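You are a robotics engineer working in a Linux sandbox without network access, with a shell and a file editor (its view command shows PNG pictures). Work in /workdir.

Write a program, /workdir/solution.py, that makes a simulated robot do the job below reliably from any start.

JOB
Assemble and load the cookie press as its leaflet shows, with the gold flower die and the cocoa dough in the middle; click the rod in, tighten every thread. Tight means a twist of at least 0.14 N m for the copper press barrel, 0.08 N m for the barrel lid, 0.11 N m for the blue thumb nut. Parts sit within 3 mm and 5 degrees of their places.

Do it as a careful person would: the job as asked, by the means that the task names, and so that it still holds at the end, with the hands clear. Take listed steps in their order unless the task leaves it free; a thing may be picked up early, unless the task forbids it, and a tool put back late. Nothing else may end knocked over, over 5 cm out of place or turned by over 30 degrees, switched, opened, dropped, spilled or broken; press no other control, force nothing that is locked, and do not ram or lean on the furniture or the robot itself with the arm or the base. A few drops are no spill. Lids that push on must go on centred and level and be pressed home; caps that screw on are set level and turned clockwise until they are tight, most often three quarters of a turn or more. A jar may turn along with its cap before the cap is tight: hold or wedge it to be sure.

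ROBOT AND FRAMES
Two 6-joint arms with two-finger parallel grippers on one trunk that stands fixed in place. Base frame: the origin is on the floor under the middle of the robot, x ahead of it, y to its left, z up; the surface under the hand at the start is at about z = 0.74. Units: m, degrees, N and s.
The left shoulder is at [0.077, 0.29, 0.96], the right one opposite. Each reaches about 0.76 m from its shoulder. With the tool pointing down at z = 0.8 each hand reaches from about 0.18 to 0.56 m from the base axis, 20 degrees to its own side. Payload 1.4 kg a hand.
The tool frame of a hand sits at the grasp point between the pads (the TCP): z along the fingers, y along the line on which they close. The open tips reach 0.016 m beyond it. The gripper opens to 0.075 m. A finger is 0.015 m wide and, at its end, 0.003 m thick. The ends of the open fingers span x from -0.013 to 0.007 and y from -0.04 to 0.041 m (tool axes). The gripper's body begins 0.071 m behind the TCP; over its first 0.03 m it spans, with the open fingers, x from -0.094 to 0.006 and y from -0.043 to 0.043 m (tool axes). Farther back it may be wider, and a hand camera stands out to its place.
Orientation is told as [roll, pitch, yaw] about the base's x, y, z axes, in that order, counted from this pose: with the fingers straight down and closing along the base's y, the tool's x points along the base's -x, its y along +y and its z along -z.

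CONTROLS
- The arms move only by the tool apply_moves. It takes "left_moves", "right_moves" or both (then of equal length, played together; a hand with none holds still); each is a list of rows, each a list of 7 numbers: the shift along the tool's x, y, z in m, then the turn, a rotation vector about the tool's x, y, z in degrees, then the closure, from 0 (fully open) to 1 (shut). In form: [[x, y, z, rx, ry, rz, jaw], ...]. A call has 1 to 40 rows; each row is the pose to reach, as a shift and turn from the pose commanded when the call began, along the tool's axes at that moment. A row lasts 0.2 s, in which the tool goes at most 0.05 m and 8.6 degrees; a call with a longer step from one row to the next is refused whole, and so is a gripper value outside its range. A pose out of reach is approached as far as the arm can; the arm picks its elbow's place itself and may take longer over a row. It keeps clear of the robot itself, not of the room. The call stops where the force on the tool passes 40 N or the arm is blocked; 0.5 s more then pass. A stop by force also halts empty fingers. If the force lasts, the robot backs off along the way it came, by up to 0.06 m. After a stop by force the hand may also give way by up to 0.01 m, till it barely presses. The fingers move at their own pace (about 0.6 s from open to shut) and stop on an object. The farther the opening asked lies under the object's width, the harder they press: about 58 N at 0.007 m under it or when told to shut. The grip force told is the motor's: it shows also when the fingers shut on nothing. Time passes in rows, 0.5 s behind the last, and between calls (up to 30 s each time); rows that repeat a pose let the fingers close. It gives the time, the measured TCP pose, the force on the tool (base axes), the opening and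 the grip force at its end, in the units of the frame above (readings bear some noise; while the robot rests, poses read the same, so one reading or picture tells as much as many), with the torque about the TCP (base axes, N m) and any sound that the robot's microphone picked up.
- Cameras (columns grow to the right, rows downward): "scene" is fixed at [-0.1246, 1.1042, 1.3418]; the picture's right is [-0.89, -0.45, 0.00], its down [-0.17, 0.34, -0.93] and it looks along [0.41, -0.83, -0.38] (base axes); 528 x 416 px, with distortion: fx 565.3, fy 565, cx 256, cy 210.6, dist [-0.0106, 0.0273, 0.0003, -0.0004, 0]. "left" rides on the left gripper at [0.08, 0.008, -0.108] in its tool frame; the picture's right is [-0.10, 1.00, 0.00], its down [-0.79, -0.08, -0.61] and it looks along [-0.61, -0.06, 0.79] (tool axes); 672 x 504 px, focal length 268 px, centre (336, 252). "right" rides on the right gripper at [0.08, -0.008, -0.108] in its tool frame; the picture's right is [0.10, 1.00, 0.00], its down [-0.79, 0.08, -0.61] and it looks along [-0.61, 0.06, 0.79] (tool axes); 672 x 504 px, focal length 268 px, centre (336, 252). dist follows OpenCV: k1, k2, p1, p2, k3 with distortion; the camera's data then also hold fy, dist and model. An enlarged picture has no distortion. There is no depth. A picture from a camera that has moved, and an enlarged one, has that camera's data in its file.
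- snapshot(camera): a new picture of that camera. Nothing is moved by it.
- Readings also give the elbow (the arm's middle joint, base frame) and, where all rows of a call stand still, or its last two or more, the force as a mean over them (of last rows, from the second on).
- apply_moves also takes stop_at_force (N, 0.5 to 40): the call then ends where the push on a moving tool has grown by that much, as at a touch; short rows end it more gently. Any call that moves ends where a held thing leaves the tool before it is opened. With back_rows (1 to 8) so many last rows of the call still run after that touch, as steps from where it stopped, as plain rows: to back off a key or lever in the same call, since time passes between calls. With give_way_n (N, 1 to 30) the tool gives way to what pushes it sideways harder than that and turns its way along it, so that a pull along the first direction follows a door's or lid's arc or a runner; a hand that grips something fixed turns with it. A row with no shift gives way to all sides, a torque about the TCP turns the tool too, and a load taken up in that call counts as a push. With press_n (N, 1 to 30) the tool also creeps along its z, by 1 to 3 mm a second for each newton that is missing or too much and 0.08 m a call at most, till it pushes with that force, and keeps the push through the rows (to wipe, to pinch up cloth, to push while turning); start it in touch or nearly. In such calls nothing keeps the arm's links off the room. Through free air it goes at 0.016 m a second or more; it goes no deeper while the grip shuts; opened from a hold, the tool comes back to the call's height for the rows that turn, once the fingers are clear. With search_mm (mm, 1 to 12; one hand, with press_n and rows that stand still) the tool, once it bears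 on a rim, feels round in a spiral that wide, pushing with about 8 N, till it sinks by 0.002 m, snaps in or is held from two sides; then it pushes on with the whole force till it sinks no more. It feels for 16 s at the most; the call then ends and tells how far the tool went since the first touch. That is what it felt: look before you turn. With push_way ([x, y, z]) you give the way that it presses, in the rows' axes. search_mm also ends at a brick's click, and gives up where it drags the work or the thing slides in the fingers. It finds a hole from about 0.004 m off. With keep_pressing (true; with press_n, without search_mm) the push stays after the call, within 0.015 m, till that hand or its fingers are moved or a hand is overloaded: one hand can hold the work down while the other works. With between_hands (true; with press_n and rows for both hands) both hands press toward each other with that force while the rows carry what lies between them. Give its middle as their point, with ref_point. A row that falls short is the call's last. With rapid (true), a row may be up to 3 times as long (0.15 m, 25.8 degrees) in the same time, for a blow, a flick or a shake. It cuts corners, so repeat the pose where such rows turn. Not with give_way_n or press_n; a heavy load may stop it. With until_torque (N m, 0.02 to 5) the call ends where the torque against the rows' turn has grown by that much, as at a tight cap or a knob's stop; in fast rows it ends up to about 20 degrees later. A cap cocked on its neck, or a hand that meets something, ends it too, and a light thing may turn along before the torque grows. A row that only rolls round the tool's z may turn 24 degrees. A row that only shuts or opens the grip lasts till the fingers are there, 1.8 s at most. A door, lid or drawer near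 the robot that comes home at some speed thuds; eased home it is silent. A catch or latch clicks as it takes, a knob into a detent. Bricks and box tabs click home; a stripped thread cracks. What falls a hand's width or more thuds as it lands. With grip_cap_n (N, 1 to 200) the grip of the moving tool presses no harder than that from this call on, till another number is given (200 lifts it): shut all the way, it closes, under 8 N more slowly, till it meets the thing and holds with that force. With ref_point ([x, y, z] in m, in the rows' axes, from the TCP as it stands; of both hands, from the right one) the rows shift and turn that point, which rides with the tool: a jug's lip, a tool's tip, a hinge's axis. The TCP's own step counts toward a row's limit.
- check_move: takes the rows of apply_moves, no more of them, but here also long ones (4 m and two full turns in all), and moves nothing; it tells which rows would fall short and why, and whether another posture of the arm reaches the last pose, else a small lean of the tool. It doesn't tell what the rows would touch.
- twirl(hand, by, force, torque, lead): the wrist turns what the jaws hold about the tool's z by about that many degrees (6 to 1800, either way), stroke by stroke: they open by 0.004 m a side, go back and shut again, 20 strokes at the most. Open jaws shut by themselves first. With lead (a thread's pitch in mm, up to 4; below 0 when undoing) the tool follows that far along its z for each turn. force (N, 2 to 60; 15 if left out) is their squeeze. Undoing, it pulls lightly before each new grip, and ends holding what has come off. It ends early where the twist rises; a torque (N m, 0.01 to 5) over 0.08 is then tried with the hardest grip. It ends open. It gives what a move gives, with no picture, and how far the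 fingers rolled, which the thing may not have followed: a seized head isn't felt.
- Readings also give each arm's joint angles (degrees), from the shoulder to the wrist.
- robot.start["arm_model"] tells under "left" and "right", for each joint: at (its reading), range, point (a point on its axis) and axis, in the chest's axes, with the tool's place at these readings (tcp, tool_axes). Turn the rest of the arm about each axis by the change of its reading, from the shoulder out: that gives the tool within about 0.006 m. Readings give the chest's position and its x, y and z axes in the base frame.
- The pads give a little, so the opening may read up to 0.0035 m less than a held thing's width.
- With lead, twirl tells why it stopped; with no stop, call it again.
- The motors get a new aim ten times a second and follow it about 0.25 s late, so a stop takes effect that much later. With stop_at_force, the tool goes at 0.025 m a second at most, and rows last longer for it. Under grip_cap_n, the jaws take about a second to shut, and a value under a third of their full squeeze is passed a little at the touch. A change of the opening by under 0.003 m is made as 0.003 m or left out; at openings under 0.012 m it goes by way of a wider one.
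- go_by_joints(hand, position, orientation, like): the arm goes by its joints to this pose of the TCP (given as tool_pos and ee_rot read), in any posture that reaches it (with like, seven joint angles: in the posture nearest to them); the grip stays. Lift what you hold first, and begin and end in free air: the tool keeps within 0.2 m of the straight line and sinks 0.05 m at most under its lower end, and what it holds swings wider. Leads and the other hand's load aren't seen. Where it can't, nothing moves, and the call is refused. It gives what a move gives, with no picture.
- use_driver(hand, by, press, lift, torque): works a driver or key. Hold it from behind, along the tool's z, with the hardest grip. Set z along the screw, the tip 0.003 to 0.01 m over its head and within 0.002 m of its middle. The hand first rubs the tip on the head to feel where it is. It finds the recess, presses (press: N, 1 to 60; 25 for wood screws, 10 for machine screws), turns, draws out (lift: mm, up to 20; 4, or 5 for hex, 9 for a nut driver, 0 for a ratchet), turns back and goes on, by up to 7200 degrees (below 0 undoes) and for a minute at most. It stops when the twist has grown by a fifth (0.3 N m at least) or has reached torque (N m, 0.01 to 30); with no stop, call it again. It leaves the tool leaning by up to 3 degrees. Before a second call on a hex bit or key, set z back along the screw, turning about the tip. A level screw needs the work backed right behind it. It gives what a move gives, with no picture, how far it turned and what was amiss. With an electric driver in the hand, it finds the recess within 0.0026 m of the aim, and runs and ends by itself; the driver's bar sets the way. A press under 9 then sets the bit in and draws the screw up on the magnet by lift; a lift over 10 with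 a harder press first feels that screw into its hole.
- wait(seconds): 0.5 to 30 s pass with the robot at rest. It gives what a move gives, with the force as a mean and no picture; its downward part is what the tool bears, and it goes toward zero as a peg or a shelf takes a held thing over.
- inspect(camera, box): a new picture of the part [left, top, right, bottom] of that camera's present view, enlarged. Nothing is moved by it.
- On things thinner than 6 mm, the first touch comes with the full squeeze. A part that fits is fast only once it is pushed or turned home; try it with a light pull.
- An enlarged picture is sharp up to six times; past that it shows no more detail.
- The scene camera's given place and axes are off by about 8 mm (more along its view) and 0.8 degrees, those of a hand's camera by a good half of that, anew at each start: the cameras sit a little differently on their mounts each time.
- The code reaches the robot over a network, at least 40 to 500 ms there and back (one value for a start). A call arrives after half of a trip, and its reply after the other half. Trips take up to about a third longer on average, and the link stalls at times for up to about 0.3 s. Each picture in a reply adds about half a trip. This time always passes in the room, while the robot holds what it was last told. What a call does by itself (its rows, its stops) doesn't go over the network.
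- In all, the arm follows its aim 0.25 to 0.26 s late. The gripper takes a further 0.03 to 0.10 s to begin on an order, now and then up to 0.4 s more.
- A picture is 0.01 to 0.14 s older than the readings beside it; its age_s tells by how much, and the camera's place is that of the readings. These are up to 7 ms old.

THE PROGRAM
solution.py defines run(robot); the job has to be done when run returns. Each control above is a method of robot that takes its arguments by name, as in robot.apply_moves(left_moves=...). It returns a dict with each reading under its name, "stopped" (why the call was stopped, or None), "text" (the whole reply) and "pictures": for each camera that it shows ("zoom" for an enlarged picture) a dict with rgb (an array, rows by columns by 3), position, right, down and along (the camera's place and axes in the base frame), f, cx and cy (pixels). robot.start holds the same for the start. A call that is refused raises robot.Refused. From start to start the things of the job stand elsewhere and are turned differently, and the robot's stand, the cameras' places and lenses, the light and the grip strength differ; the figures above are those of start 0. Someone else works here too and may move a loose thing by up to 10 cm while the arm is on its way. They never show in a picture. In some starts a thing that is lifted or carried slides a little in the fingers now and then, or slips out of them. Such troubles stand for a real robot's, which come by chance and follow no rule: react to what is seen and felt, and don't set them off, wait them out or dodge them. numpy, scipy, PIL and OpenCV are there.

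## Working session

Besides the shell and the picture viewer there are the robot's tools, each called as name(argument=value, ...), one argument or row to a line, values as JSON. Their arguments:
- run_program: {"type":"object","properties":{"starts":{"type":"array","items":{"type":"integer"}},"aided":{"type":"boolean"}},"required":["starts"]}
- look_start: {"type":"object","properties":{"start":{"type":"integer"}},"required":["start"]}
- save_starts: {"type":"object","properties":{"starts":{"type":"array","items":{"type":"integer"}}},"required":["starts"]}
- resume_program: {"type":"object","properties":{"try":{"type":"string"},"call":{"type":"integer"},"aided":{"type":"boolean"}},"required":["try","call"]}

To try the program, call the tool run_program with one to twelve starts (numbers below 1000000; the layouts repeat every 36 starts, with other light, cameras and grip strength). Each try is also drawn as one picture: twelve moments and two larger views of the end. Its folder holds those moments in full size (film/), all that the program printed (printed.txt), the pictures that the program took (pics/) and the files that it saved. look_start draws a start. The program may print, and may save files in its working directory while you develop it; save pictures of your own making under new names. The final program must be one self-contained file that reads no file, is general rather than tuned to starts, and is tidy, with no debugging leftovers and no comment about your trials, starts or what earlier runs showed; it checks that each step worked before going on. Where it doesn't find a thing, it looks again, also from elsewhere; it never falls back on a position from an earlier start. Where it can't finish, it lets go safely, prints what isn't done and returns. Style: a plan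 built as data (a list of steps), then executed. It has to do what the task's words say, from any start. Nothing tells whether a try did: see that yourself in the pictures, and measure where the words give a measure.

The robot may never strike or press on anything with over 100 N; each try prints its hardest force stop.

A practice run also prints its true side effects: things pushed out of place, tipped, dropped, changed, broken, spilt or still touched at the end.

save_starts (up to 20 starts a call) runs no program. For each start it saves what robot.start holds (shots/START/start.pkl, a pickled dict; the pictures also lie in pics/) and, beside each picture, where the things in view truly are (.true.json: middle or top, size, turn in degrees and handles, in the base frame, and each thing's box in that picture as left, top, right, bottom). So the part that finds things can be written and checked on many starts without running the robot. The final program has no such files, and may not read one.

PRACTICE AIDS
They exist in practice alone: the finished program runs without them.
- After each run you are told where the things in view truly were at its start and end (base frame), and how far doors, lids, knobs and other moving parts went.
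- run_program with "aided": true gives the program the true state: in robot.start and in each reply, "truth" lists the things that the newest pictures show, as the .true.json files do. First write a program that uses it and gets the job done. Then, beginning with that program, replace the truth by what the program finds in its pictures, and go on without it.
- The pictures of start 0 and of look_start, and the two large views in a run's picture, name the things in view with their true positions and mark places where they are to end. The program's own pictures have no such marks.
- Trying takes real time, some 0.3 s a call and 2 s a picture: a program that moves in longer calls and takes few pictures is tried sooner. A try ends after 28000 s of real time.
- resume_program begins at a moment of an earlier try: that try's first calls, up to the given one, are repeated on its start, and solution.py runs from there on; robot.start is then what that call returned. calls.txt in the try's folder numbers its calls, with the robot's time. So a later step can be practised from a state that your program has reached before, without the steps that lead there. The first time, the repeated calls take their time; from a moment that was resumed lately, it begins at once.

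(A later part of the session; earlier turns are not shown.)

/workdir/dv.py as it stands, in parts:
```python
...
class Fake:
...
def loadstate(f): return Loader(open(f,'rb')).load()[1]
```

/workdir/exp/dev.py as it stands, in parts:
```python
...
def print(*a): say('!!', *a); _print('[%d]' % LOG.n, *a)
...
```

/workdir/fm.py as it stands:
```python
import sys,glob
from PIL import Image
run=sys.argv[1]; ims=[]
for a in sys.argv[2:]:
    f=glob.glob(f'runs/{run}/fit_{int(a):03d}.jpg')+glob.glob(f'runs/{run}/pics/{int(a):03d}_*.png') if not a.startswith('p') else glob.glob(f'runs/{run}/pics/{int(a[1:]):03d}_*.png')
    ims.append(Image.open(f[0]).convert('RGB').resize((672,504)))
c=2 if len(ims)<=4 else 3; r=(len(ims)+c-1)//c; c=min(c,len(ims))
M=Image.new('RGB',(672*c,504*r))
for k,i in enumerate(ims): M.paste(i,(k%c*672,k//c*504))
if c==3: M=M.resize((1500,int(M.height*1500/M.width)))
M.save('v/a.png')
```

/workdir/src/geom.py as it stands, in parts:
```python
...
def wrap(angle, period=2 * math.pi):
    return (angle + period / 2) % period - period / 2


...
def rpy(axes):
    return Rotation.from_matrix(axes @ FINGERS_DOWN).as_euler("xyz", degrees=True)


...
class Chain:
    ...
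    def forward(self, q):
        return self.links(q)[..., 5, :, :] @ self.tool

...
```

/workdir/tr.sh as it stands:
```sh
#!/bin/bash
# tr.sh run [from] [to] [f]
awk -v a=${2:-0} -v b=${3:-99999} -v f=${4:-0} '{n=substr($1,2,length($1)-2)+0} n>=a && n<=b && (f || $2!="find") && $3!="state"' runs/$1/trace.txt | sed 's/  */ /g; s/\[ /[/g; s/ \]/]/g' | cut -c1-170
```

View /workdir/v/a.png

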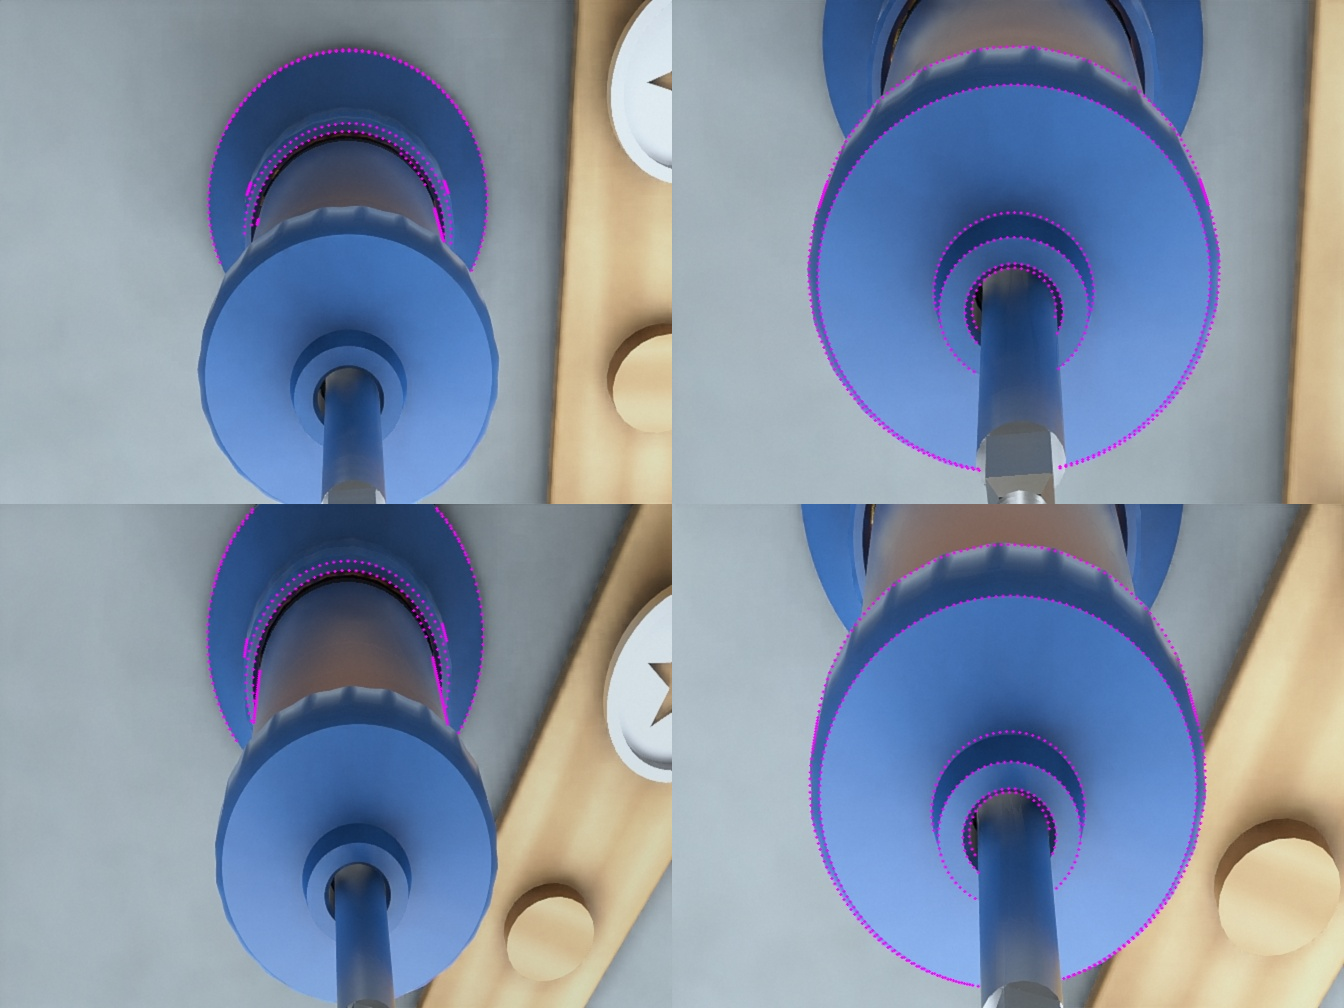

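```bash
cd /workdir && cat > lg.py <<'E'
from dv import *
run='runs/'+sys.argv[1]; a,b=int(sys.argv[2]),int(sys.argv[3])
F=Fake(run); st=sorted(glob.glob(run+'/state_*.pkl'))[0]; job=loadstate(st); W=job.world
T0=None
for n,name,tag,d in F.L:
    if name=='note' and tag=='send' and a<=n<=b:
        arm=getattr(W,d['side']); T=arm.chain.forward(d['q1']+arm.offsets); A=arm.chain.forward(d['aims'][-1]+arm.offsets)
        if T0 is None: T0=T
        r=[x for x in F.L if x[0]==n and x[1]!='note'][0][3]
        print(n,len(d['aims']),'t%.1f'%r['t'],'p',((T-T0)[:3,3]*1000).round(1),'rpy',rpy(T[:3,:3]).round(1),'aim',((A-T)[:3,3]*1000).round(0),'%.1f'%wrap(rpy(A[:3,:3])[2]-rpy(T[:3,:3])[2],360),'F',d['force'],'T',d['torque'],'w%.1f'%(r[d['side']+'_width']*1000),' '.join(l for l in r['text'].splitlines() if 'heard' in l))
E
python3 lg.py 060_start0 656 686 | sed 's/  */ /g'; echo;  python3 lg.py 060_start4 572 586 | sed 's/  */ /g'; echo; python3 lg.py 060_start0 231 246 | sed 's/  */ /g'
```

```text
657 1 t995.9 p [0. 0. 0.] rpy [ 0.1 -0.1 21. ] aim [-1. 1. 0.] 0.6 F [1.1 0. 0. ] T [ 0.04 -0.01 0.01] w72.2 
658 1 t996.7 p [ 0.2 -0. -0.1] rpy [ 0.2 -0.2 21. ] aim [-0. 1. 0.] 0.4 F [ 0.3 -0.3 0.3] T [ 0. 0.03 -0.05] w72.2 
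659 2 t998.9 p [ 1. -2.7 -0.5] rpy [-0.8 0.1 21.1] aim [-1. 4. 1.] 0.3 F [ 1.05 -0.53 0.3 ] T [-0.12 -0.05 0. ] w56.2 
660 1 t999.7 p [ 0.6 -1.4 -1.8] rpy [-1.2 -0.6 21.1] aim [ -3. 10. -22.] 0.2 F [ 2.1 0.8 13.6] T [-0.41 -0.07 -0.01] w56.2 
661 1 t1000.6 p [ 0.8 -1.4 -2.2] rpy [-1.5 0.2 16.7] aim [ -2. 7. -25.] -0.8 F [-2. 2. 12.5] T [-0.39 -0.28 0.06] w56.2 
662 1 t1001.4 p [ 1.5 -1.7 -2.2] rpy [-1.6 0.1 12.3] aim [ -2. 8. -25.] -1.4 F [-1.7 1.5 12.8] T [-0.45 0. 0.11] w56.2 
663 1 t1002.3 p [ 2.3 -1.8 -2.2] rpy [-1.8 -0.3 7.1] aim [ -2. 7. -25.] -1.2 F [-0.3 2.4 14.3] T [-0.49 -0.03 0.07] w56.2 
664 1 t1003.1 p [ 3.3 -1.8 -2.3] rpy [-2. -0.3 2.2] aim [ -3. 6. -25.] -1.3 F [-1.8 1.4 15.8] T [-0.5 -0.02 0.07] w56.2 
665 1 t1004.0 p [ 3.6 -1.4 -2.5] rpy [-2.2 -0.4 -2.7] aim [ -3. 4. -25.] -1.4 F [-0.5 1.9 15.6] T [-0.46 -0.01 0.08] w56.2 
666 1 t1004.8 p [ 4.1 -2.5 -2.3] rpy [-2.2 -0.8 -7.5] aim [ -2. 4. -22.] -1.6 F [ 1.5 1.8 13.5] T [-0.34 0.24 0.1 ] w56.2 
667 1 t1005.7 p [ 4.7 -4.2 -2.3] rpy [ -2. -0.7 -12.6] aim [ -4. 5. -25.] -1.5 F [-1.2 1.2 14.7] T [-0.41 0.09 0.11] w56.2 
668 1 t1006.5 p [ 4.5 -4.3 -1.6] rpy [ -2. -0.8 -12.3] aim [-7. 5. -9.] 0.1 F [2.1 0.5 8. ] T [-0.32 0.06 -0.02] w56.2 
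669 1 t1007.4 p [ 4.7 -4. -1.1] rpy [ -2.3 -0.8 -12.1] aim [-0. 1. -0.] 0.2 F [-0.7 0.7 2.2] T [-0.16 0. -0.01] w56.2 
670 2 t1008.7 p [ 4.8 -3.9 -1.2] rpy [ -2.2 -0.9 -12.1] aim [-0. 1. -0.] 0.2 F [0.51 0.23 0.1 ] T [-0.07 0.02 0.01] w72.2 
671 2 t1009.9 p [ 2.1 -0.5 -0.7] rpy [ 0.2 -0.3 21.1] aim [-2. 3. 2.] 0.9 F [ 0.1 -0.7 -0.5] T [ 0.02 0.01 -0.05] w72.2 
673 2 t1011.3 p [2.6 0.1 4.8] rpy [-0.3 -0.1 21.3] aim [2. 2. 4.] 0.2 F [-1.4 -0.4 -0.7] T [ 0.03 -0.02 0.01] w72.2 
674 1 t1012.2 p [2.7 0.9 2.4] rpy [ 0.2 0.1 21.3] aim [-1. 3. -3.] 0.3 F [-1. -0.4 0.6] T [0.02 0.01 0.01] w72.2 
675 1 t1013.0 p [2.4 0.6 2.7] rpy [ 0.1 0.1 21.3] aim [ 0. 2. -0.] 0.3 F [0.6 0.2 1.3] T [ 0. -0.01 0.01] w72.2 
676 2 t1014.5 p [2.5 0.5 2.7] rpy [ 0.1 0.2 21.4] aim [ 0. 2. -0.] 0.2 F [-1.03 -0.12 -0.24] T [0.1 0.12 0.01] w55.9 
677 1 t1015.4 p [3.3 1.4 1.4] rpy [ 0.3 0. 21.5] aim [ -2. 7. -24.] 0.2 F [-0.9 -1.7 13.6] T [0.35 0.16 0.03] w55.9 
678 1 t1016.2 p [2.7 0. 1.2] rpy [ 0.3 0.4 17.5] aim [ -1. 6. -26.] -1.3 F [-1.3 -0.4 14. ] T [ 0.14 -0.07 0.11] w55.9 
679 1 t1017.1 p [2.5 0. 1.3] rpy [ 0.1 0.1 12.7] aim [ 1. 4. -23.] -1.5 F [-0.1 -0.5 13.6] T [0.29 0.08 0.16] w55.9 
680 1 t1017.9 p [2.7 0.3 1. ] rpy [0.2 0.5 7.9] aim [ -0. 5. -29.] -1.7 F [-3.1 -0.6 16.5] T [ 0.02 -0.18 0.22] w55.9 
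682 1 t1019.9 p [2.7 0.8 1.1] rpy [0.2 0.2 3.2] aim [ 2. 3. -27.] -2.0 F [-1.1 -0.9 17.1] T [0.01 0.01 0.23] w55.9 
684 1 t1022.0 p [3. 1.4 1.9] rpy [0. 0.3 3.6] aim [ 2. 1. -11.] -0.1 F [-1.9 -0.2 4.7] T [ 0.01 -0.04 0. ] w55.9 
685 1 t1022.8 p [2.4 1.7 2.5] rpy [0. 0.4 3.7] aim [ 1. 1. -1.] 0.2 F [-0.5 -0.6 -0.7] T [-0.01 0.01 0. ] w55.9 
686 2 t1024.1 p [2.5 1.7 2.4] rpy [0. 0.4 3.6] aim [ 1. 1. -1.] 0.3 F [-0.41 -0.25 -0.21] T [ 0. -0.01 -0.01] w71.8 

572 9 t814.2 p [0. 0. 0.] rpy [ 0.1 -0.3 31.7] aim [0. 2. 1.] 1.0 F [ 2.2 0. -0.1] T [-0.03 0.02 -0.02] w72.9 
574 2 t815.8 p [-3.2 -2.6 -1.2] rpy [ 0. -0.2 32.2] aim [ 1. -3. 3.] 0.1 F [ 1.7 0.6 -0.3] T [-0.01 0.03 -0.05] w72.9 
575 1 t816.7 p [-3.6 -2.8 -1.2] rpy [ 0. -0. 32.2] aim [ 2. -2. 2.] -0.0 F [-0.1 -0.2 0.6] T [ 0.04 -0.04 0.02] w72.9 
576 1 t817.7 p [-3.6 -2.7 -1.3] rpy [ 0. -0. 32.2] aim [ 1. -1. 2.] -0.0 F [-1.6 0.5 -0.4] T [-0.02 -0.01 -0.02] w72.9 
577 2 t819.2 p [-1.8 -5. -0.6] rpy [-1. 0.1 32.4] aim [-0. 2. 1.] -0.2 F [ 0.08 -0.41 0. ] T [-0.15 -0.05 0. ] w56.1 
578 1 t820.1 p [-1.9 -3.3 -2.4] rpy [-1.3 -0.2 32.2] aim [ -5. 7. -22.] 0.0 F [ 1.1 1.5 15.1] T [-0.31 0.03 0.02] w56.1 
579 1 t821.0 p [-1.1 -3.4 -3.3] rpy [-1.4 0.3 27.9] aim [ -3. 5. -25.] -1.2 F [-2.4 0.9 12.3] T [-0.29 -0.16 0.08] w56.1 
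580 1 t821.9 p [-0.8 -4.3 -2.5] rpy [-1.6 -0.2 23.1] aim [ -0. 5. -18.] -1.3 F [-1.6 1.8 10.5] T [-0.42 -0.02 0.07] w56.1 
581 1 t822.8 p [ 1.5 -3.8 -3.1] rpy [-1.9 0. 18. ] aim [ -4. 4. -25.] -1.2 F [-2.3 1.6 11.6] T [-0.35 -0.01 0.06] w56.1 
582 1 t823.7 p [ 1.8 -4.5 -2.4] rpy [-1.9 -0.4 13.3] aim [ -1. 3. -18.] -1.5 F [ 0.4 1.7 10.7] T [-0.35 0.02 0.04] w56.1 
583 1 t824.6 p [ 1.8 -4.8 -2.6] rpy [-1.9 -0.7 8.2] aim [ -1. 3. -18.] -1.4 F [-0.1 -0.1 9. ] T [-0.33 0.11 0.13] w56.1 
584 1 t825.5 p [ 1.4 -5.3 -1.5] rpy [-1.8 -0.7 8.4] aim [-0. 1. -6.] -0.2 F [-0.9 0.6 3.8] T [-0.26 0. 0. ] w56.1 
585 1 t826.4 p [ 1.3 -5.8 -0.9] rpy [-2.1 -0.6 8.4] aim [ 2. -0. 1.] -0.0 F [-0.7 1. -0.4] T [-0.05 -0.02 -0.08] w56.1 
586 2 t827.7 p [ 1.9 -5.2 -1. ] rpy [-1.9 -0.8 8.4] aim [ 1. -1. 1.] -0.0 F [1.39 0.92 0.26] T [-0.07 0.03 -0.01] w71.9 

232 1 t395.4 p [0. 0. 0.] rpy [ 0.4 -0.1 21.1] aim [-0. 2. 1.] 0.5 F [ 0.4 -0.3 0.5] T [ 0.01 0.02 -0.03] w64.0 
233 1 t396.2 p [ 0.2 -0. 0. ] rpy [ 0.4 -0.2 21.1] aim [0. 1. 1.] 0.3 F [-1.6 -0.1 0. ] T [ 0.02 -0.01 -0.04] w64.0 
234 2 t398.4 p [ 0.3 0.2 -0.1] rpy [ 0.4 -0.2 21.2] aim [0. 1. 1.] 0.2 F [-0.15 -0.17 0.15] T [-0.02 -0.03 0.03] w47.0 
235 1 t399.3 p [ 0.3 2. -1.5] rpy [ 0.5 -0.6 21.3] aim [ -3. 7. -21.] 0.1 F [ 2.7 -0.2 13. ] T [-0.01 0.11 0.01] w47.0 
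236 1 t400.1 p [ 0.2 0.3 -2.2] rpy [ 0.2 -0. 17.1] aim [ -2. 5. -24.] -1.1 F [-3.1 2.5 14.3] T [-0.16 -0.05 0.06] w47.0 
237 1 t401.0 p [ 0.2 0.4 -2.1] rpy [ 0.3 -0.2 12.1] aim [ -1. 5. -25.] -1.1 F [-1.5 0. 13. ] T [-0.01 0.04 0.06] w47.0 
238 1 t401.8 p [ 0.1 -0. -2.3] rpy [ 0.4 -0.1 7. ] aim [ -0. 5. -24.] -1.0 F [-1.3 1.4 12.5] T [-0.11 0.01 0.1 ] w47.0 
239 1 t402.7 p [ 0.2 -0.2 -2.2] rpy [ 0.3 -0.2 2.1] aim [ 1. 3. -21.] -1.1 F [-1.3 0.9 11.4] T [-0.06 -0.06 0.12] w47.0 
240 1 t403.5 p [ 0.3 -0.3 -2.5] rpy [ 0.3 0.2 -2.5] aim [ -0. 3. -24.] -1.5 F [-1.4 0.4 13. ] T [-0.08 -0.05 0.14] w47.0 
241 1 t404.4 p [-0.1 -0.6 -2. ] rpy [ 0.3 0.1 -7.1] aim [ -1. 3. -21.] -1.9 F [ 2.9 0.1 12.4] T [-0.04 0.04 0.2 ] w47.0 
242 1 t405.2 p [ 0. -0.8 -2.4] rpy [ -0. -0.1 -12.1] aim [ 0. 2. -23.] -1.8 F [ 1. -0.9 13.5] T [-0.03 0.02 0.18] w47.0 
243 1 t406.2 p [-0. -1.1 -2.6] rpy [ 0. 0. -16.7] aim [ 1. 1. -26.] -2.3 F [-1.1 1. 14.5] T [-0.04 -0.04 0.27] w47.0 
245 1 t408.2 p [-0. -0.5 -2. ] rpy [ 0.1 -0.1 -16.5] aim [ 0. 2. -11.] 0.4 F [ 3. -1.3 7.3] T [-0.1 -0.03 -0.08] w47.0 
246 1 t409.1 p [-0.4 -0.3 -1.5] rpy [ 0. 0. -16.5] aim [1. 1. 0.] 0.3 F [ 0.2 -0.8 0.2] T [-0.01 -0.04 0. ] w47.0 
```

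```bash
cd /workdir && python3 lg.py 060_start2 465 480 | sed 's/  */ /g'; echo;  python3 lg.py 060_start4 409 429 | sed 's/  */ /g'; echo; python3 lg.py 060_start0 524 546 | sed 's/  */ /g'
```

```text
465 13 t628.9 p [0. 0. 0.] rpy [ 0.2 0.1 -14.9] aim [ 2. -2. -0.] -0.1 F [-2.4 1.4 -0.7] T [-0.02 -0.07 -0.05] w75.0 
467 16 t632.9 p [ -1.6 -1.8 -79.5] rpy [ 0.1 0.3 -14.9] aim [-2. -3. -5.] -0.2 F [0.5 0.9 0.2] T [0.06 0.04 0.01] w75.0 
468 1 t633.7 p [ -1.7 -1.3 -79.4] rpy [ 0.1 0.3 -14.9] aim [ 1. -2. -0.] -0.1 F [0.5 1.4 0. ] T [-0.04 -0.01 0.02] w75.0 
469 2 t634.7 p [ -4.2 -0.9 -83.8] rpy [ 0.1 1. -14.8] aim [ 3. -2. 4.] -0.2 F [ 1.1 -1.2 -0.8] T [-0.03 0.02 0.02] w75.0 
470 2 t635.7 p [ -1.3 -1.3 -78.3] rpy [ -0. 0.1 -14.9] aim [ 2. -2. 4.] -0.3 F [ 0.8 -0.5 -1.9] T [-0.01 -0.04 0.01] w75.0 
471 1 t636.5 p [ -1.1 -1.2 -78.5] rpy [ 0.1 0.1 -14.9] aim [ 0. -1. -0.] -0.2 F [-0.7 -1.1 -0.4] T [ 0.07 0.02 -0.01] w75.0 
472 2 t637.4 p [ -5.1 1.4 -84.1] rpy [ -0. 0.9 -14.8] aim [ 4. -4. 5.] -0.2 F [-0.2 -0.3 -1.6] T [ 0.04 -0.04 -0.01] w75.0 
473 3 t638.6 p [ -3.1 -0.8 -79. ] rpy [ 0.1 -0.1 -15.2] aim [ 3. -3. 4.] -0.0 F [-0.4 0. -1.3] T [ 0. -0.02 0.03] w75.0 
474 1 t639.4 p [ -2.5 0.1 -79.3] rpy [ 0.1 -0.2 -15. ] aim [ 0. -2. -0.] -0.4 F [-0.3 0.3 0.4] T [0.03 0.04 0. ] w75.0 
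475 2 t640.4 p [ -5.8 1. -84.1] rpy [ 0.1 0.5 -14.9] aim [ 3. -3. 4.] -0.4 F [-1.4 -0.7 -1.4] T [-0.01 -0.04 0.04] w75.0 heard: crash
476 3 t641.6 p [ -2. -1.7 -80.6] rpy [ -0.1 0.2 -15.1] aim [ 1. -3. -0.] -0.1 F [-1.5 1.5 1.6] T [0.06 0.01 0. ] w75.0 
477 1 t642.6 p [ -1.4 -0.7 -80.3] rpy [ 0.3 0. -15. ] aim [ 2. -1. 4.] -0.2 F [-1.1 0.8 -1.7] T [-0.02 -0.02 0. ] w75.0 
478 1 t643.4 p [ -1.1 -0.5 -80.1] rpy [ 0.2 -0.1 -14.9] aim [ 0. -1. -0.] -0.2 F [ 1.6 -1.2 0.8] T [ 0.03 -0.01 0.01] w75.0 
479 2 t644.4 p [ -5.3 -0.1 -86. ] rpy [ 0.2 0.8 -14.9] aim [ 5. -2. 6.] -0.1 F [-0.9 0.3 -1.6] T [-0.04 -0.01 -0.01] w75.0 
480 3 t645.6 p [ -1.2 -2.1 -77.4] rpy [ 0.2 -0.4 -15.3] aim [ 2. -2. 3.] -0.1 F [-0.8 0.6 -1.8] T [ 0. -0.03 0.01] w75.0 

409 12 t588.7 p [0. 0. 0.] rpy [ 0.1 0.2 -0. ] aim [ 2. 0. -0.] 0.2 F [-2.4 -0.2 -1.2] T [-0.01 -0.03 0.07] w74.6 
411 16 t593.0 p [ -2.4 1.2 -81.3] rpy [ 0.1 0.5 -0. ] aim [-1. 1. -4.] -0.1 F [-0.8 -0.7 0.1] T [0.01 0.03 0. ] w74.6 
412 1 t593.9 p [ -3.1 1.7 -80.5] rpy [ 0.5 0.4 -0.1] aim [1. 1. 5.] 0.1 F [-0.1 0.7 -0.4] T [-0.01 -0.01 -0.02] w74.6 
413 1 t594.8 p [ -2.9 0.6 -80.9] rpy [ 0.4 0.3 -0.2] aim [1. 1. 1.] 0.1 F [1.3 0.1 0. ] T [ 0.01 0. -0.03] w74.6 
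414 2 t595.8 p [ -6.2 1.8 -82.9] rpy [ 0.4 0.8 -0.1] aim [ 4. -0. 3.] -0.0 F [-1.2 -1.1 -2.4] T [ 0.01 -0.04 0.02] w74.6 
415 2 t596.9 p [ -1.9 1.6 -77.6] rpy [-0.1 -0.5 -0. ] aim [ 3. -0. 4.] -0.1 F [-0.7 -0.8 -1.3] T [ 0. -0.02 0.03] w74.6 
416 1 t597.8 p [ -1.9 0.7 -78.3] rpy [-0.4 -0.4 -0. ] aim [-0. -1. -4.] -0.0 F [-1. -0.3 0.4] T [ 0.03 -0.02 0.01] w74.6 
417 1 t598.7 p [ -1.9 1. -78.4] rpy [-0.3 -0.4 -0. ] aim [ 0. 0. -5.] -0.0 F [-0.4 -0.2 0.8] T [-0.04 0.03 0.04] w74.6 
418 1 t599.6 p [ -2. 0.4 -78.1] rpy [-0.3 -0.4 -0.1] aim [ 1. 0. -1.] 0.1 F [0.1 0.7 0. ] T [-0.02 0.02 0.02] w74.6 
419 2 t600.7 p [ -4.8 0.7 -82. ] rpy [-0.3 0.5 -0. ] aim [ 4. -0. 3.] -0.0 F [-1.2 -1.1 -1.6] T [-0.02 -0.01 -0.02] w74.6 
420 1 t601.6 p [ -2.6 1.3 -79.9] rpy [-0.1 -0.4 -0.1] aim [4. 0. 2.] 0.1 F [ 2.1 -0.3 -0.6] T [-0.04 0.02 0.05] w74.6 
421 1 t602.5 p [ -2.3 0.5 -79.5] rpy [-0.2 -0.7 -0.1] aim [ 1. 0. -1.] -0.0 F [ 0.8 0.3 -0.2] T [-0.04 0.03 0. ] w74.6 
422 2 t603.6 p [ -6.7 1.3 -86.5] rpy [-0.1 0.5 -0.1] aim [ 6. -1. 6.] -0.0 F [-1.1 -0.3 -1.8] T [ 0.03 -0.02 0.02] w74.6 
423 3 t604.9 p [ -2.4 0.9 -80.6] rpy [ 0. -0.4 0.1] aim [4. 0. 6.] 0.2 F [ 0.2 0.2 -0.6] T [-0.01 -0.03 0.01] w74.6 
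424 1 t605.8 p [ -1.6 -0.2 -80.4] rpy [-0.1 -0.5 -0.1] aim [ 1. 1. -0.] 0.1 F [-1.6 0.9 -0.5] T [ 0.01 -0.02 0. ] w74.6 
425 2 t606.9 p [ -4.8 -0.1 -86.4] rpy [-0.1 0.5 -0.1] aim [4. 0. 6.] 0.1 F [-0.6 0.8 -1.9] T [0. 0. 0.01] w74.6 
426 3 t608.2 p [ -1.2 1.4 -79.7] rpy [-0. -0.4 0.2] aim [3. 1. 5.] -0.3 F [-1.8 -0.8 -1.6] T [-0.03 0.01 0.05] w74.6 
427 1 t609.1 p [ -1. -0.1 -80.2] rpy [-0.1 -0.4 -0. ] aim [1. 1. 0.] 0.0 F [-0.8 0.2 -0.2] T [-0.01 -0.02 0. ] w74.6 
428 2 t610.2 p [ -1.2 -0.5 -84.1] rpy [-0. 0.2 -0. ] aim [1. 1. 4.] 0.0 F [-1.6 1. -1.9] T [ 0.01 -0.02 -0.01] w74.6 heard: snap
429 12 t613.2 p [-1. -0.5 -4.1] rpy [-0. 0.1 -0.1] aim [ 2. -1. 5.] -0.0 F [-1.4 0.2 -1.5] T [ 0.02 -0.03 -0.02] w74.6 

524 9 t817.5 p [0. 0. 0.] rpy [ -0. 0.3 -15.1] aim [2. 1. 1.] 0.1 F [-1.6 0.6 -1. ] T [-0.03 -0.02 -0.04] w75.1 
526 16 t821.7 p [ -2.6 -0.2 -79.7] rpy [ -0.1 0.1 -15.1] aim [-1. 1. -2.] 0.2 F [ 1.7 -0.5 0.7] T [-0.02 0.01 0. ] w75.1 
527 1 t822.6 p [ -1.7 -0. -76.3] rpy [ -0.1 -0.8 -15.1] aim [2. 1. 2.] 0.1 F [ 1. -0.6 -0.6] T [ 0.03 -0.06 0. ] w75.1 
528 1 t823.4 p [ -2.1 -1.2 -77.4] rpy [ -0.4 -0.5 -15.1] aim [ 0. 1. -3.] 0.1 F [-1.3 1.2 0.5] T [ 0.02 -0.06 0. ] w75.1 
529 1 t824.3 p [ -2.6 -1. -78. ] rpy [ -0.3 -0.3 -15.1] aim [2. 1. 1.] 0.1 F [0.6 0.9 0.1] T [ 0.01 -0.04 -0.01] w75.1 
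530 2 t825.3 p [ -6.2 -0. -82.7] rpy [ -0.3 0.8 -15.1] aim [5. 0. 6.] 0.1 F [-0.3 0.6 -1.8] T [ 0.01 -0.05 -0.02] w75.1 
531 3 t826.6 p [ -3.1 0.2 -78.4] rpy [ -0. -0. -14.9] aim [4. 1. 5.] 0.2 F [ 0.3 0.9 -1.5] T [-0.08 -0.01 0. ] w75.1 
532 1 t827.5 p [ -3. 0.2 -78.6] rpy [ -0.1 -0. -14.9] aim [2. 1. 1.] 0.0 F [-0.8 0.4 0.4] T [0.01 0.01 0.01] w75.1 
533 2 t828.5 p [ -4.7 0.2 -81.3] rpy [ -0.1 0.9 -14.9] aim [3. 1. 4.] 0.1 F [-0.6 1.1 -2.6] T [-0.03 -0.06 -0.01] w75.1 
534 1 t829.4 p [ -3. -0. -78.4] rpy [ 0.1 -0. -15. ] aim [4. 1. 3.] 0.0 F [-0.2 0.9 -1. ] T [-0.01 0.03 0. ] w75.1 
535 1 t830.2 p [ -2.8 -0.1 -77.4] rpy [ -0. 0.1 -15. ] aim [ 2. 1. -0.] 0.0 F [-2. 0.4 0.6] T [-0.03 0. 0.02] w75.1 
536 2 t831.3 p [ -2. 1.1 -82. ] rpy [ 0.1 1. -14.7] aim [ 1. -0. 4.] -0.2 F [-1.1 0.5 -1.6] T [0.01 0. 0.03] w75.1 
537 2 t832.4 p [ -1.4 -0.6 -77.5] rpy [ -0.2 -0.2 -14.9] aim [-0. -0. 1.] -0.3 F [ 1.2 0.3 -1. ] T [ 0.03 -0.03 -0.03] w75.1 
538 1 t833.2 p [ -1. 0.5 -77.7] rpy [ -0.1 -0.1 -14.9] aim [ 1. -0. 1.] -0.0 F [-1. -0.1 -0.2] T [ 0.01 -0.02 0.04] w75.1 
539 2 t834.3 p [ -3. 0.8 -81.5] rpy [ -0.1 1. -14.8] aim [ 3. -0. 5.] -0.0 F [ 0.5 0.8 -1.6] T [ 0.02 -0.03 0.02] w75.1 
540 1 t835.1 p [ -2.7 0.1 -78.9] rpy [ -0.1 0.4 -15.2] aim [ 2. -0. 4.] -0.1 F [ 0.8 0. -0.8] T [ 0. -0.02 0.02] w75.1 
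541 1 t836.0 p [ -2.7 0.4 -78.4] rpy [ -0.1 0.5 -15.1] aim [2. 1. 0.] -0.1 F [-1. 0.1 -1.4] T [-0.03 -0.01 0. ] w75.1 
542 2 t837.0 p [ -3.2 0.6 -81.2] rpy [ -0.1 1.4 -15. ] aim [2. 1. 3.] -0.1 F [-1.4 -0.3 -1.8] T [ 0. -0.02 -0.02] w75.1 
543 1 t837.9 p [ -3.8 0.4 -76.9] rpy [ -0.2 1.1 -15. ] aim [ 2. -0. 3.] -0.0 F [-1.9 -0.1 -0.8] T [0.04 0.01 0. ] w75.1 
544 1 t838.9 p [ -3.4 0.9 -76.7] rpy [ -0.1 1.1 -14.9] aim [2. 0. 1.] -0.1 F [-2.7 0.8 -1.1] T [-0.03 -0.01 0.03] w75.1 
545 2 t839.9 p [ -7.1 0.3 -81.7] rpy [ -0.2 2.5 -15.1] aim [6. 1. 5.] 0.1 F [-1.6 0.6 -1.2] T [-0.01 -0.01 -0.01] w75.1 heard: snap
546 11 t842.8 p [-6.8 0.4 -1. ] rpy [ -0.2 2.4 -15.1] aim [2. 1. 5.] -0.0 F [-0.6 0.5 -0.6] T [ 0. -0.04 -0.01] w75.1 
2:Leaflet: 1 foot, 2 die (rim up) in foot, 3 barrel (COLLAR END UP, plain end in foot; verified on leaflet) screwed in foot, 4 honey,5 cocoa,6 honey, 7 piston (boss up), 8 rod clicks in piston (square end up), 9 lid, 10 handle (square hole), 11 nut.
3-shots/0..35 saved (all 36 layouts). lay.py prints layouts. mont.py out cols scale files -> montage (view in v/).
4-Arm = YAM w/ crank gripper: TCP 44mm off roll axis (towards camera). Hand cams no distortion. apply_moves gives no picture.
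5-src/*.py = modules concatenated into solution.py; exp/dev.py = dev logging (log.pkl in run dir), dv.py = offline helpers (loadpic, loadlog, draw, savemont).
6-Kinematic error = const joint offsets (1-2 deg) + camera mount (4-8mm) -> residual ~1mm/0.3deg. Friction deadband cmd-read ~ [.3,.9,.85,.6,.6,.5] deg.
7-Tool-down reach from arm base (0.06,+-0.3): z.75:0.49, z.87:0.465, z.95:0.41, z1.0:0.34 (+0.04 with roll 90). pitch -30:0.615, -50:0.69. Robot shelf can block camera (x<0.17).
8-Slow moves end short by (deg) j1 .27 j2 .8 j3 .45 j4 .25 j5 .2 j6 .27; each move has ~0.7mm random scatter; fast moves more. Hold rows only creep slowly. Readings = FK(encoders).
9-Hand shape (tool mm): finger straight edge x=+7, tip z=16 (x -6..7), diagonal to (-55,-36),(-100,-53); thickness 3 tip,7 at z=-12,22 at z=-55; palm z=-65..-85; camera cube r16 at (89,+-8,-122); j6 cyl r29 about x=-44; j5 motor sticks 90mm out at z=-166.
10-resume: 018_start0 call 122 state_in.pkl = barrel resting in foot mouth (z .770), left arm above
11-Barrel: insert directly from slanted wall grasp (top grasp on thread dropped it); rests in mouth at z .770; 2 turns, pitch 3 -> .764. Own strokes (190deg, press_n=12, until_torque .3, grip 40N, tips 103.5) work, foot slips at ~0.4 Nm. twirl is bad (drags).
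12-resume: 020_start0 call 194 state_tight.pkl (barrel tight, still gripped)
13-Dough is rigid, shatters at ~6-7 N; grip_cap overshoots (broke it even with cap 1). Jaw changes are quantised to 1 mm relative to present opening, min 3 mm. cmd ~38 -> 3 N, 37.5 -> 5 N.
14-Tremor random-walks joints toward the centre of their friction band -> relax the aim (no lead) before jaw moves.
--
```

```bash
cd /workdir && python3 lg.py 060_start0 641 660 | sed 's/  */ /g'; ./tr.sh 060_start4 553 590 1; python3 fm.py 060_start0 656 672; cp v/a.png v/b.png; python3 fm.py 060_start4 573 588; python3 -c "
from PIL import Image
a,b=Image.open('v/b.png'),Image.open('v/a.png'); M=Image.new('RGB',(1344,1008)); M.paste(a,(0,0)); M.paste(b,(0,504)); M.save('v/a.png')"
```

```text
641 2 t972.2 p [0. 0. 0.] rpy [ -0.1 0. -128.2] aim [ 0. 0. -0.] -0.1 F [-0.86 0.29 0.05] T [ 0. -0.04 -0.01] w72.5 
642 14 t975.6 p [ 0.8 -0. 1.7] rpy [-0.1 -0.2 96.4] aim [0. 1. 1.] 0.3 F [ 2.2 -0.2 0.3] T [-0.01 0.02 -0.03] w72.5 
644 1 t976.9 p [0.7 0.7 2.1] rpy [-0.1 -0.1 96.6] aim [ 1. 1. -0.] -0.0 F [-0.1 -0.8 0.6] T [0. 0.02 0. ] w72.5 
645 2 t979.0 p [0.9 0.4 2.1] rpy [-0.2 -0.1 96.5] aim [ 1. 1. -0.] 0.1 F [-0.02 0.12 0.01] T [-0.01 0.02 0. ] w55.9 
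646 1 t979.9 p [0.7 2.3 1.1] rpy [-0. -0.4 96.4] aim [-15. 11. -22.] -0.2 F [-0.5 -1. 11.7] T [-0.04 0.07 0.04] w55.9 
647 6 t981.8 p [0.8 0.8 0.5] rpy [ 0.2 0.5 52.4] aim [ -5. 8. -20.] -0.6 F [-3.3 -0.2 10.3] T [-0.06 -0.23 0.04] w55.9 
648 6 t983.6 p [0.8 0.3 0.7] rpy [-0.3 0.8 8.5] aim [ 2. 2. -20.] -0.8 F [-2.8 -0.4 11.4] T [ 0.07 -0.08 0.08] w55.9 
649 6 t985.5 p [ 0.6 -0.8 -0.1] rpy [ -0.7 -0.3 -35.4] aim [ -0. -3. -20.] -1.1 F [ 2.3 0.3 13.5] T [-0.02 0.07 0.03] w55.9 
650 6 t987.3 p [ 0.2 -1.4 -0.3] rpy [ -0.6 -0.3 -79.9] aim [ -9. -4. -20.] -0.7 F [ 3.2 0.1 13.2] T [-0.16 0.3 0.04] w55.9 
651 6 t989.2 p [ 0.1 -0.9 -1.1] rpy [ -0.2 -0.3 -124.5] aim [-21. 1. -21.] 0.3 F [ 2.5 -2.1 13.6] T [0.11 0.37 0.1 ] w55.9 
652 1 t990.1 p [ 0.3 -1.3 -0.7] rpy [ -0.4 -0.2 -124.6] aim [ -9. 0. -12.] 0.3 F [-1.5 0. 6.2] T [-0.05 -0.03 -0.02] w55.9 
653 1 t990.9 p [ 0.7 -0.5 0. ] rpy [ -0.3 0.1 -124.6] aim [ 0. 1. -0.] 0.0 F [-1.6 0. 0.5] T [-0.01 -0.06 -0.04] w55.9 
654 2 t992.2 p [-1.5 1.3 0.5] rpy [ -1. -0.1 -124.5] aim [ 2. -1. -1.] -0.1 F [-1.19 0.3 1.67] T [-0.09 -0.11 -0.03] w71.8 
655 9 t994.6 p [ 2.3 1.2 -0.7] rpy [ 0.1 -0.4 20.8] aim [1. 2. 2.] 0.9 F [ 3.5 -0.1 0.7] T [-0.07 0.04 -0.03] w72.2 
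657 1 t995.9 p [ 1.2 1.8 -0.4] rpy [ 0.1 -0.1 21. ] aim [-1. 1. 0.] 0.6 F [1.1 0. 0. ] T [ 0.04 -0.01 0.01] w72.2 
658 1 t996.7 p [ 1.4 1.8 -0.5] rpy [ 0.2 -0.2 21. ] aim [-0. 1. 0.] 0.4 F [ 0.3 -0.3 0.3] T [ 0. 0.03 -0.05] w72.2 
659 2 t998.9 p [ 2.2 -0.9 -0.9] rpy [-0.8 0.1 21.1] aim [-1. 4. 1.] 0.3 F [ 1.05 -0.53 0.3 ] T [-0.12 -0.05 0. ] w56.2 
660 1 t999.7 p [ 1.8 0.4 -2.2] rpy [-1.2 -0.6 21.1] aim [ -3. 10. -22.] 0.2 F [ 2.1 0.8 13.6] T [-0.41 -0.07 -0.01] w56.2 
[555] twist lid asked 230 screwed 460 result None tq [-0.12 -0.2 -0.03] F [-2.7 2.2 5.1] w 55.8
[559] find lid sup 0.72 seen 387 shift [-0.14 0.75 -0.12] turn [-0.25 0.14 0.]
[569] twist lid asked 220 screwed 680 result None tq [0.15 0.06 0.01] F [-2.4 -1. 4.6] w 55.8
[573] find lid sup 0.79 seen 380 shift [-2.91 -2.92 0.2] turn [-0.12 0.12 -0.]
[584] twist lid asked 70 screwed 704 result 0.13 tq [-0.26 0. 0.] F [-0.9 0.6 3.8] w 56.1
[588] find lid sup 0.24 seen 371 shift [1.59 2.18 4.19] turn [0.05 -0.05 -0.]
[588] !! screw lid: the lid is not where it was
```

View /workdir/v/a.png

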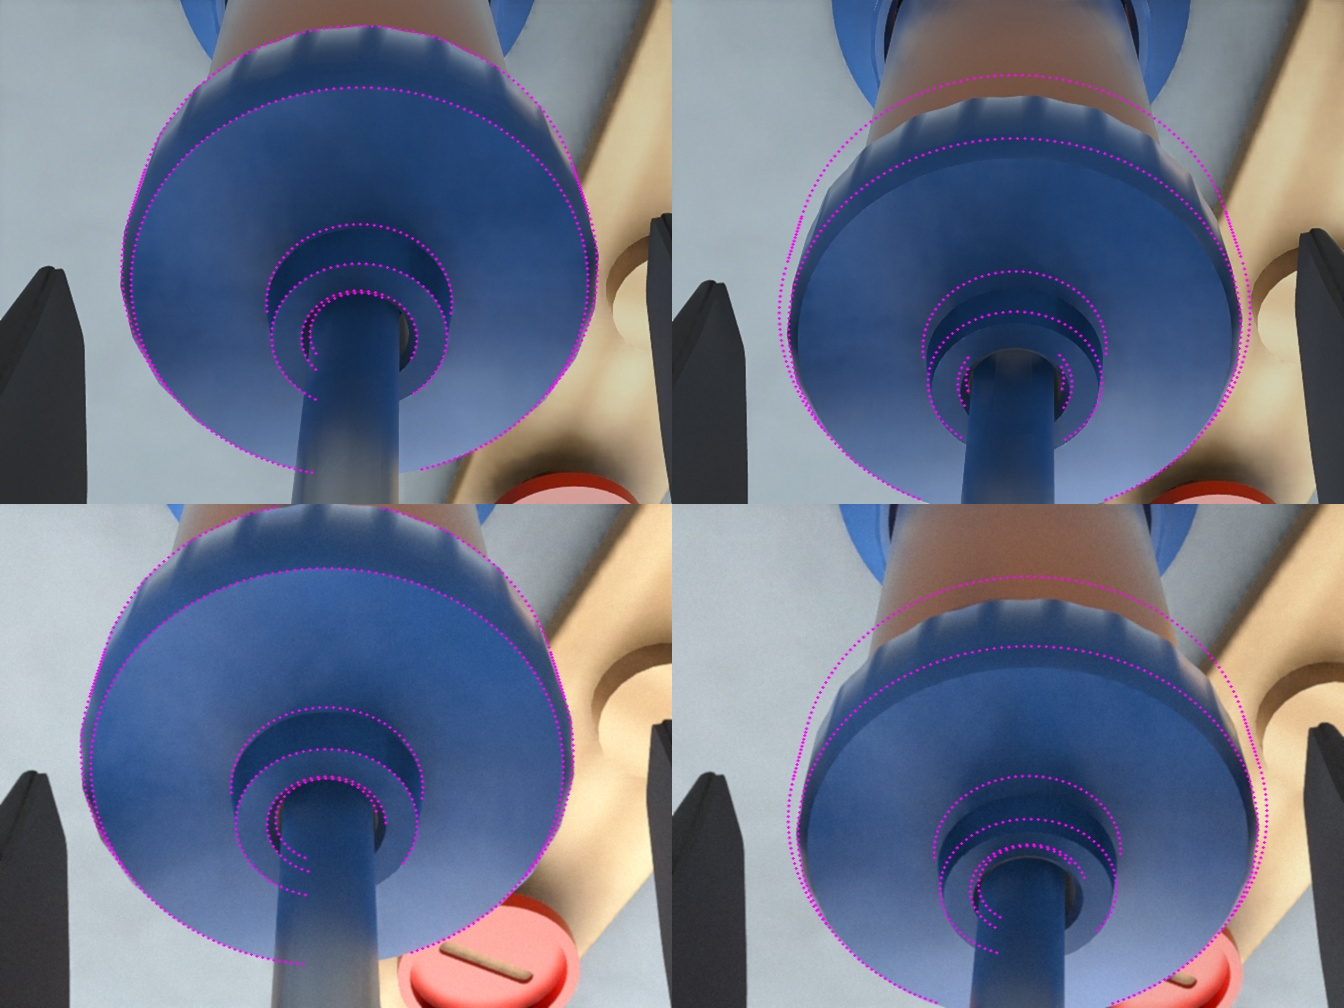

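```bash
cd /workdir && ls v | head -50; ls runs | tr '\n' ' '; grep -l "inspect" exp/*.py; cat exp/m1[0-9].py | grep -n -i "leaf" | head
```

```text
C.pkl
a.png
b.png
c.png
fr.npy
003_start0 004_start0 005_start0 005_start36 006_start0 007_start0 008_start0 009_start0 010_start0 011_start0 012_start0 013_start0 014_start0 015_start0 016_start0 017_start0 018_start0 019_start0 020_start0 021_start0 022_start0 023_start0 024_start0 025_start0 026_start0 027_start0 028_start0 029_start0 030_start0 031_start0 032_start0 033_start0 034_start0 035_start0 036_start0 037_start0 038_start0 039_start0 040_start0 041_start0 042_start0 043_start0 044_start0 045_start0 046_start0 047_start0 048_start0 049_start0 050_start0 051_start0 052_start0 053_start0 054_start0 055_start0 056_start0 057_start0 058_start0 059_start1 059_start10 059_start11 059_start12 059_start2 059_start3 059_start4 059_start5 059_start6 059_start7 059_start8 059_start9 060_start0 060_start2 060_start4 exp/e5.py
exp/m27.py
```

```bash
cd /workdir && cat exp/e5.py | head -40; for r in 003 004 006 007 008; do echo $r $(ls runs/${r}_start0/pics/*.png | xargs -n1 basename); done | cut -c1-600
```

```text
def run(robot):
    robot = Logged(robot); C = chains(robot)
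    goto(robot, 'right', pose([0.25, -0.42, 0.96], hand_axes(0)))
    S=robot.start['pictures']['scene']; P=np.array([0.33,0.45,0.88]); 
    w=unit(P+[0,0,0.08]-S['position']); down=unit(-UP-w*(w@-UP))
    robot.apply_moves(left_moves=[[0,0,0,0,0,0,0.0]]*3)
    for k,y in enumerate([-w,w,np.cross(down,w),-np.cross(down,w)]):
        T=pose(P,np.array([np.cross(y,down),y,down]).T); print(k,np.degrees(C['left'].solve(T)[0]))
        try: goto(robot,'left',T)
        except robot.Refused as e: print(e); continue
        r=robot.wait(seconds=0.5); M=tool_of(r,'left'); robot.note('T',M)
        for c,size in (([-0.02,0,-0.12],0.34),([-0.02,0,-0.04],0.14)):
            v=apply(M,c)-S['position']; z=v@S['along']; u=S['cx']+S['f']*(v@S['right'])/z; x=S['cy']+S['f']*(v@S['down'])/z; s=S['f']*size/z/2
            robot.inspect(camera='scene',box=[int(u-s*1.27),int(x-s),int(u+s*1.27),int(x+s)])
003 000_left.png 000_right.png 000_scene.png 001_zoom.png 002_zoom.png 003_zoom.png 004_zoom.png 005_zoom.png 006_zoom.png 007_zoom.png 008_zoom.png 009_zoom.png 010_zoom.png 011_zoom.png 012_zoom.png
004 000_left.png 000_right.png 000_scene.png 005_left.png 006_zoom.png
006 000_left.png 000_right.png 000_scene.png 004_left.png 005_zoom.png 009_left.png 010_zoom.png 013_left.png 014_zoom.png 019_left.png 020_zoom.png 024_left.png 025_zoom.png 028_left.png 029_zoom.png 034_left.png 035_zoom.png 039_left.png 040_zoom.png 043_left.png 044_zoom.png 049_left.png 050_zoom.png 054_left.png 055_zoom.png 060_left.png 061_zoom.png 065_left.png 066_zoom.png 069_left.png 070_zoom.png 075_left.png 076_zoom.png 080_left.png 081_zoom.png 084_left.png 085_zoom.png 090_left.png 091_zoom.png 095_left.png 096_zoom.png 099_left.png 100_zoom.png 105_left.png 106_zoom.png 109_left.
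007 000_left.png 000_right.png 000_scene.png
008 000_left.png 000_right.png 000_scene.png
```

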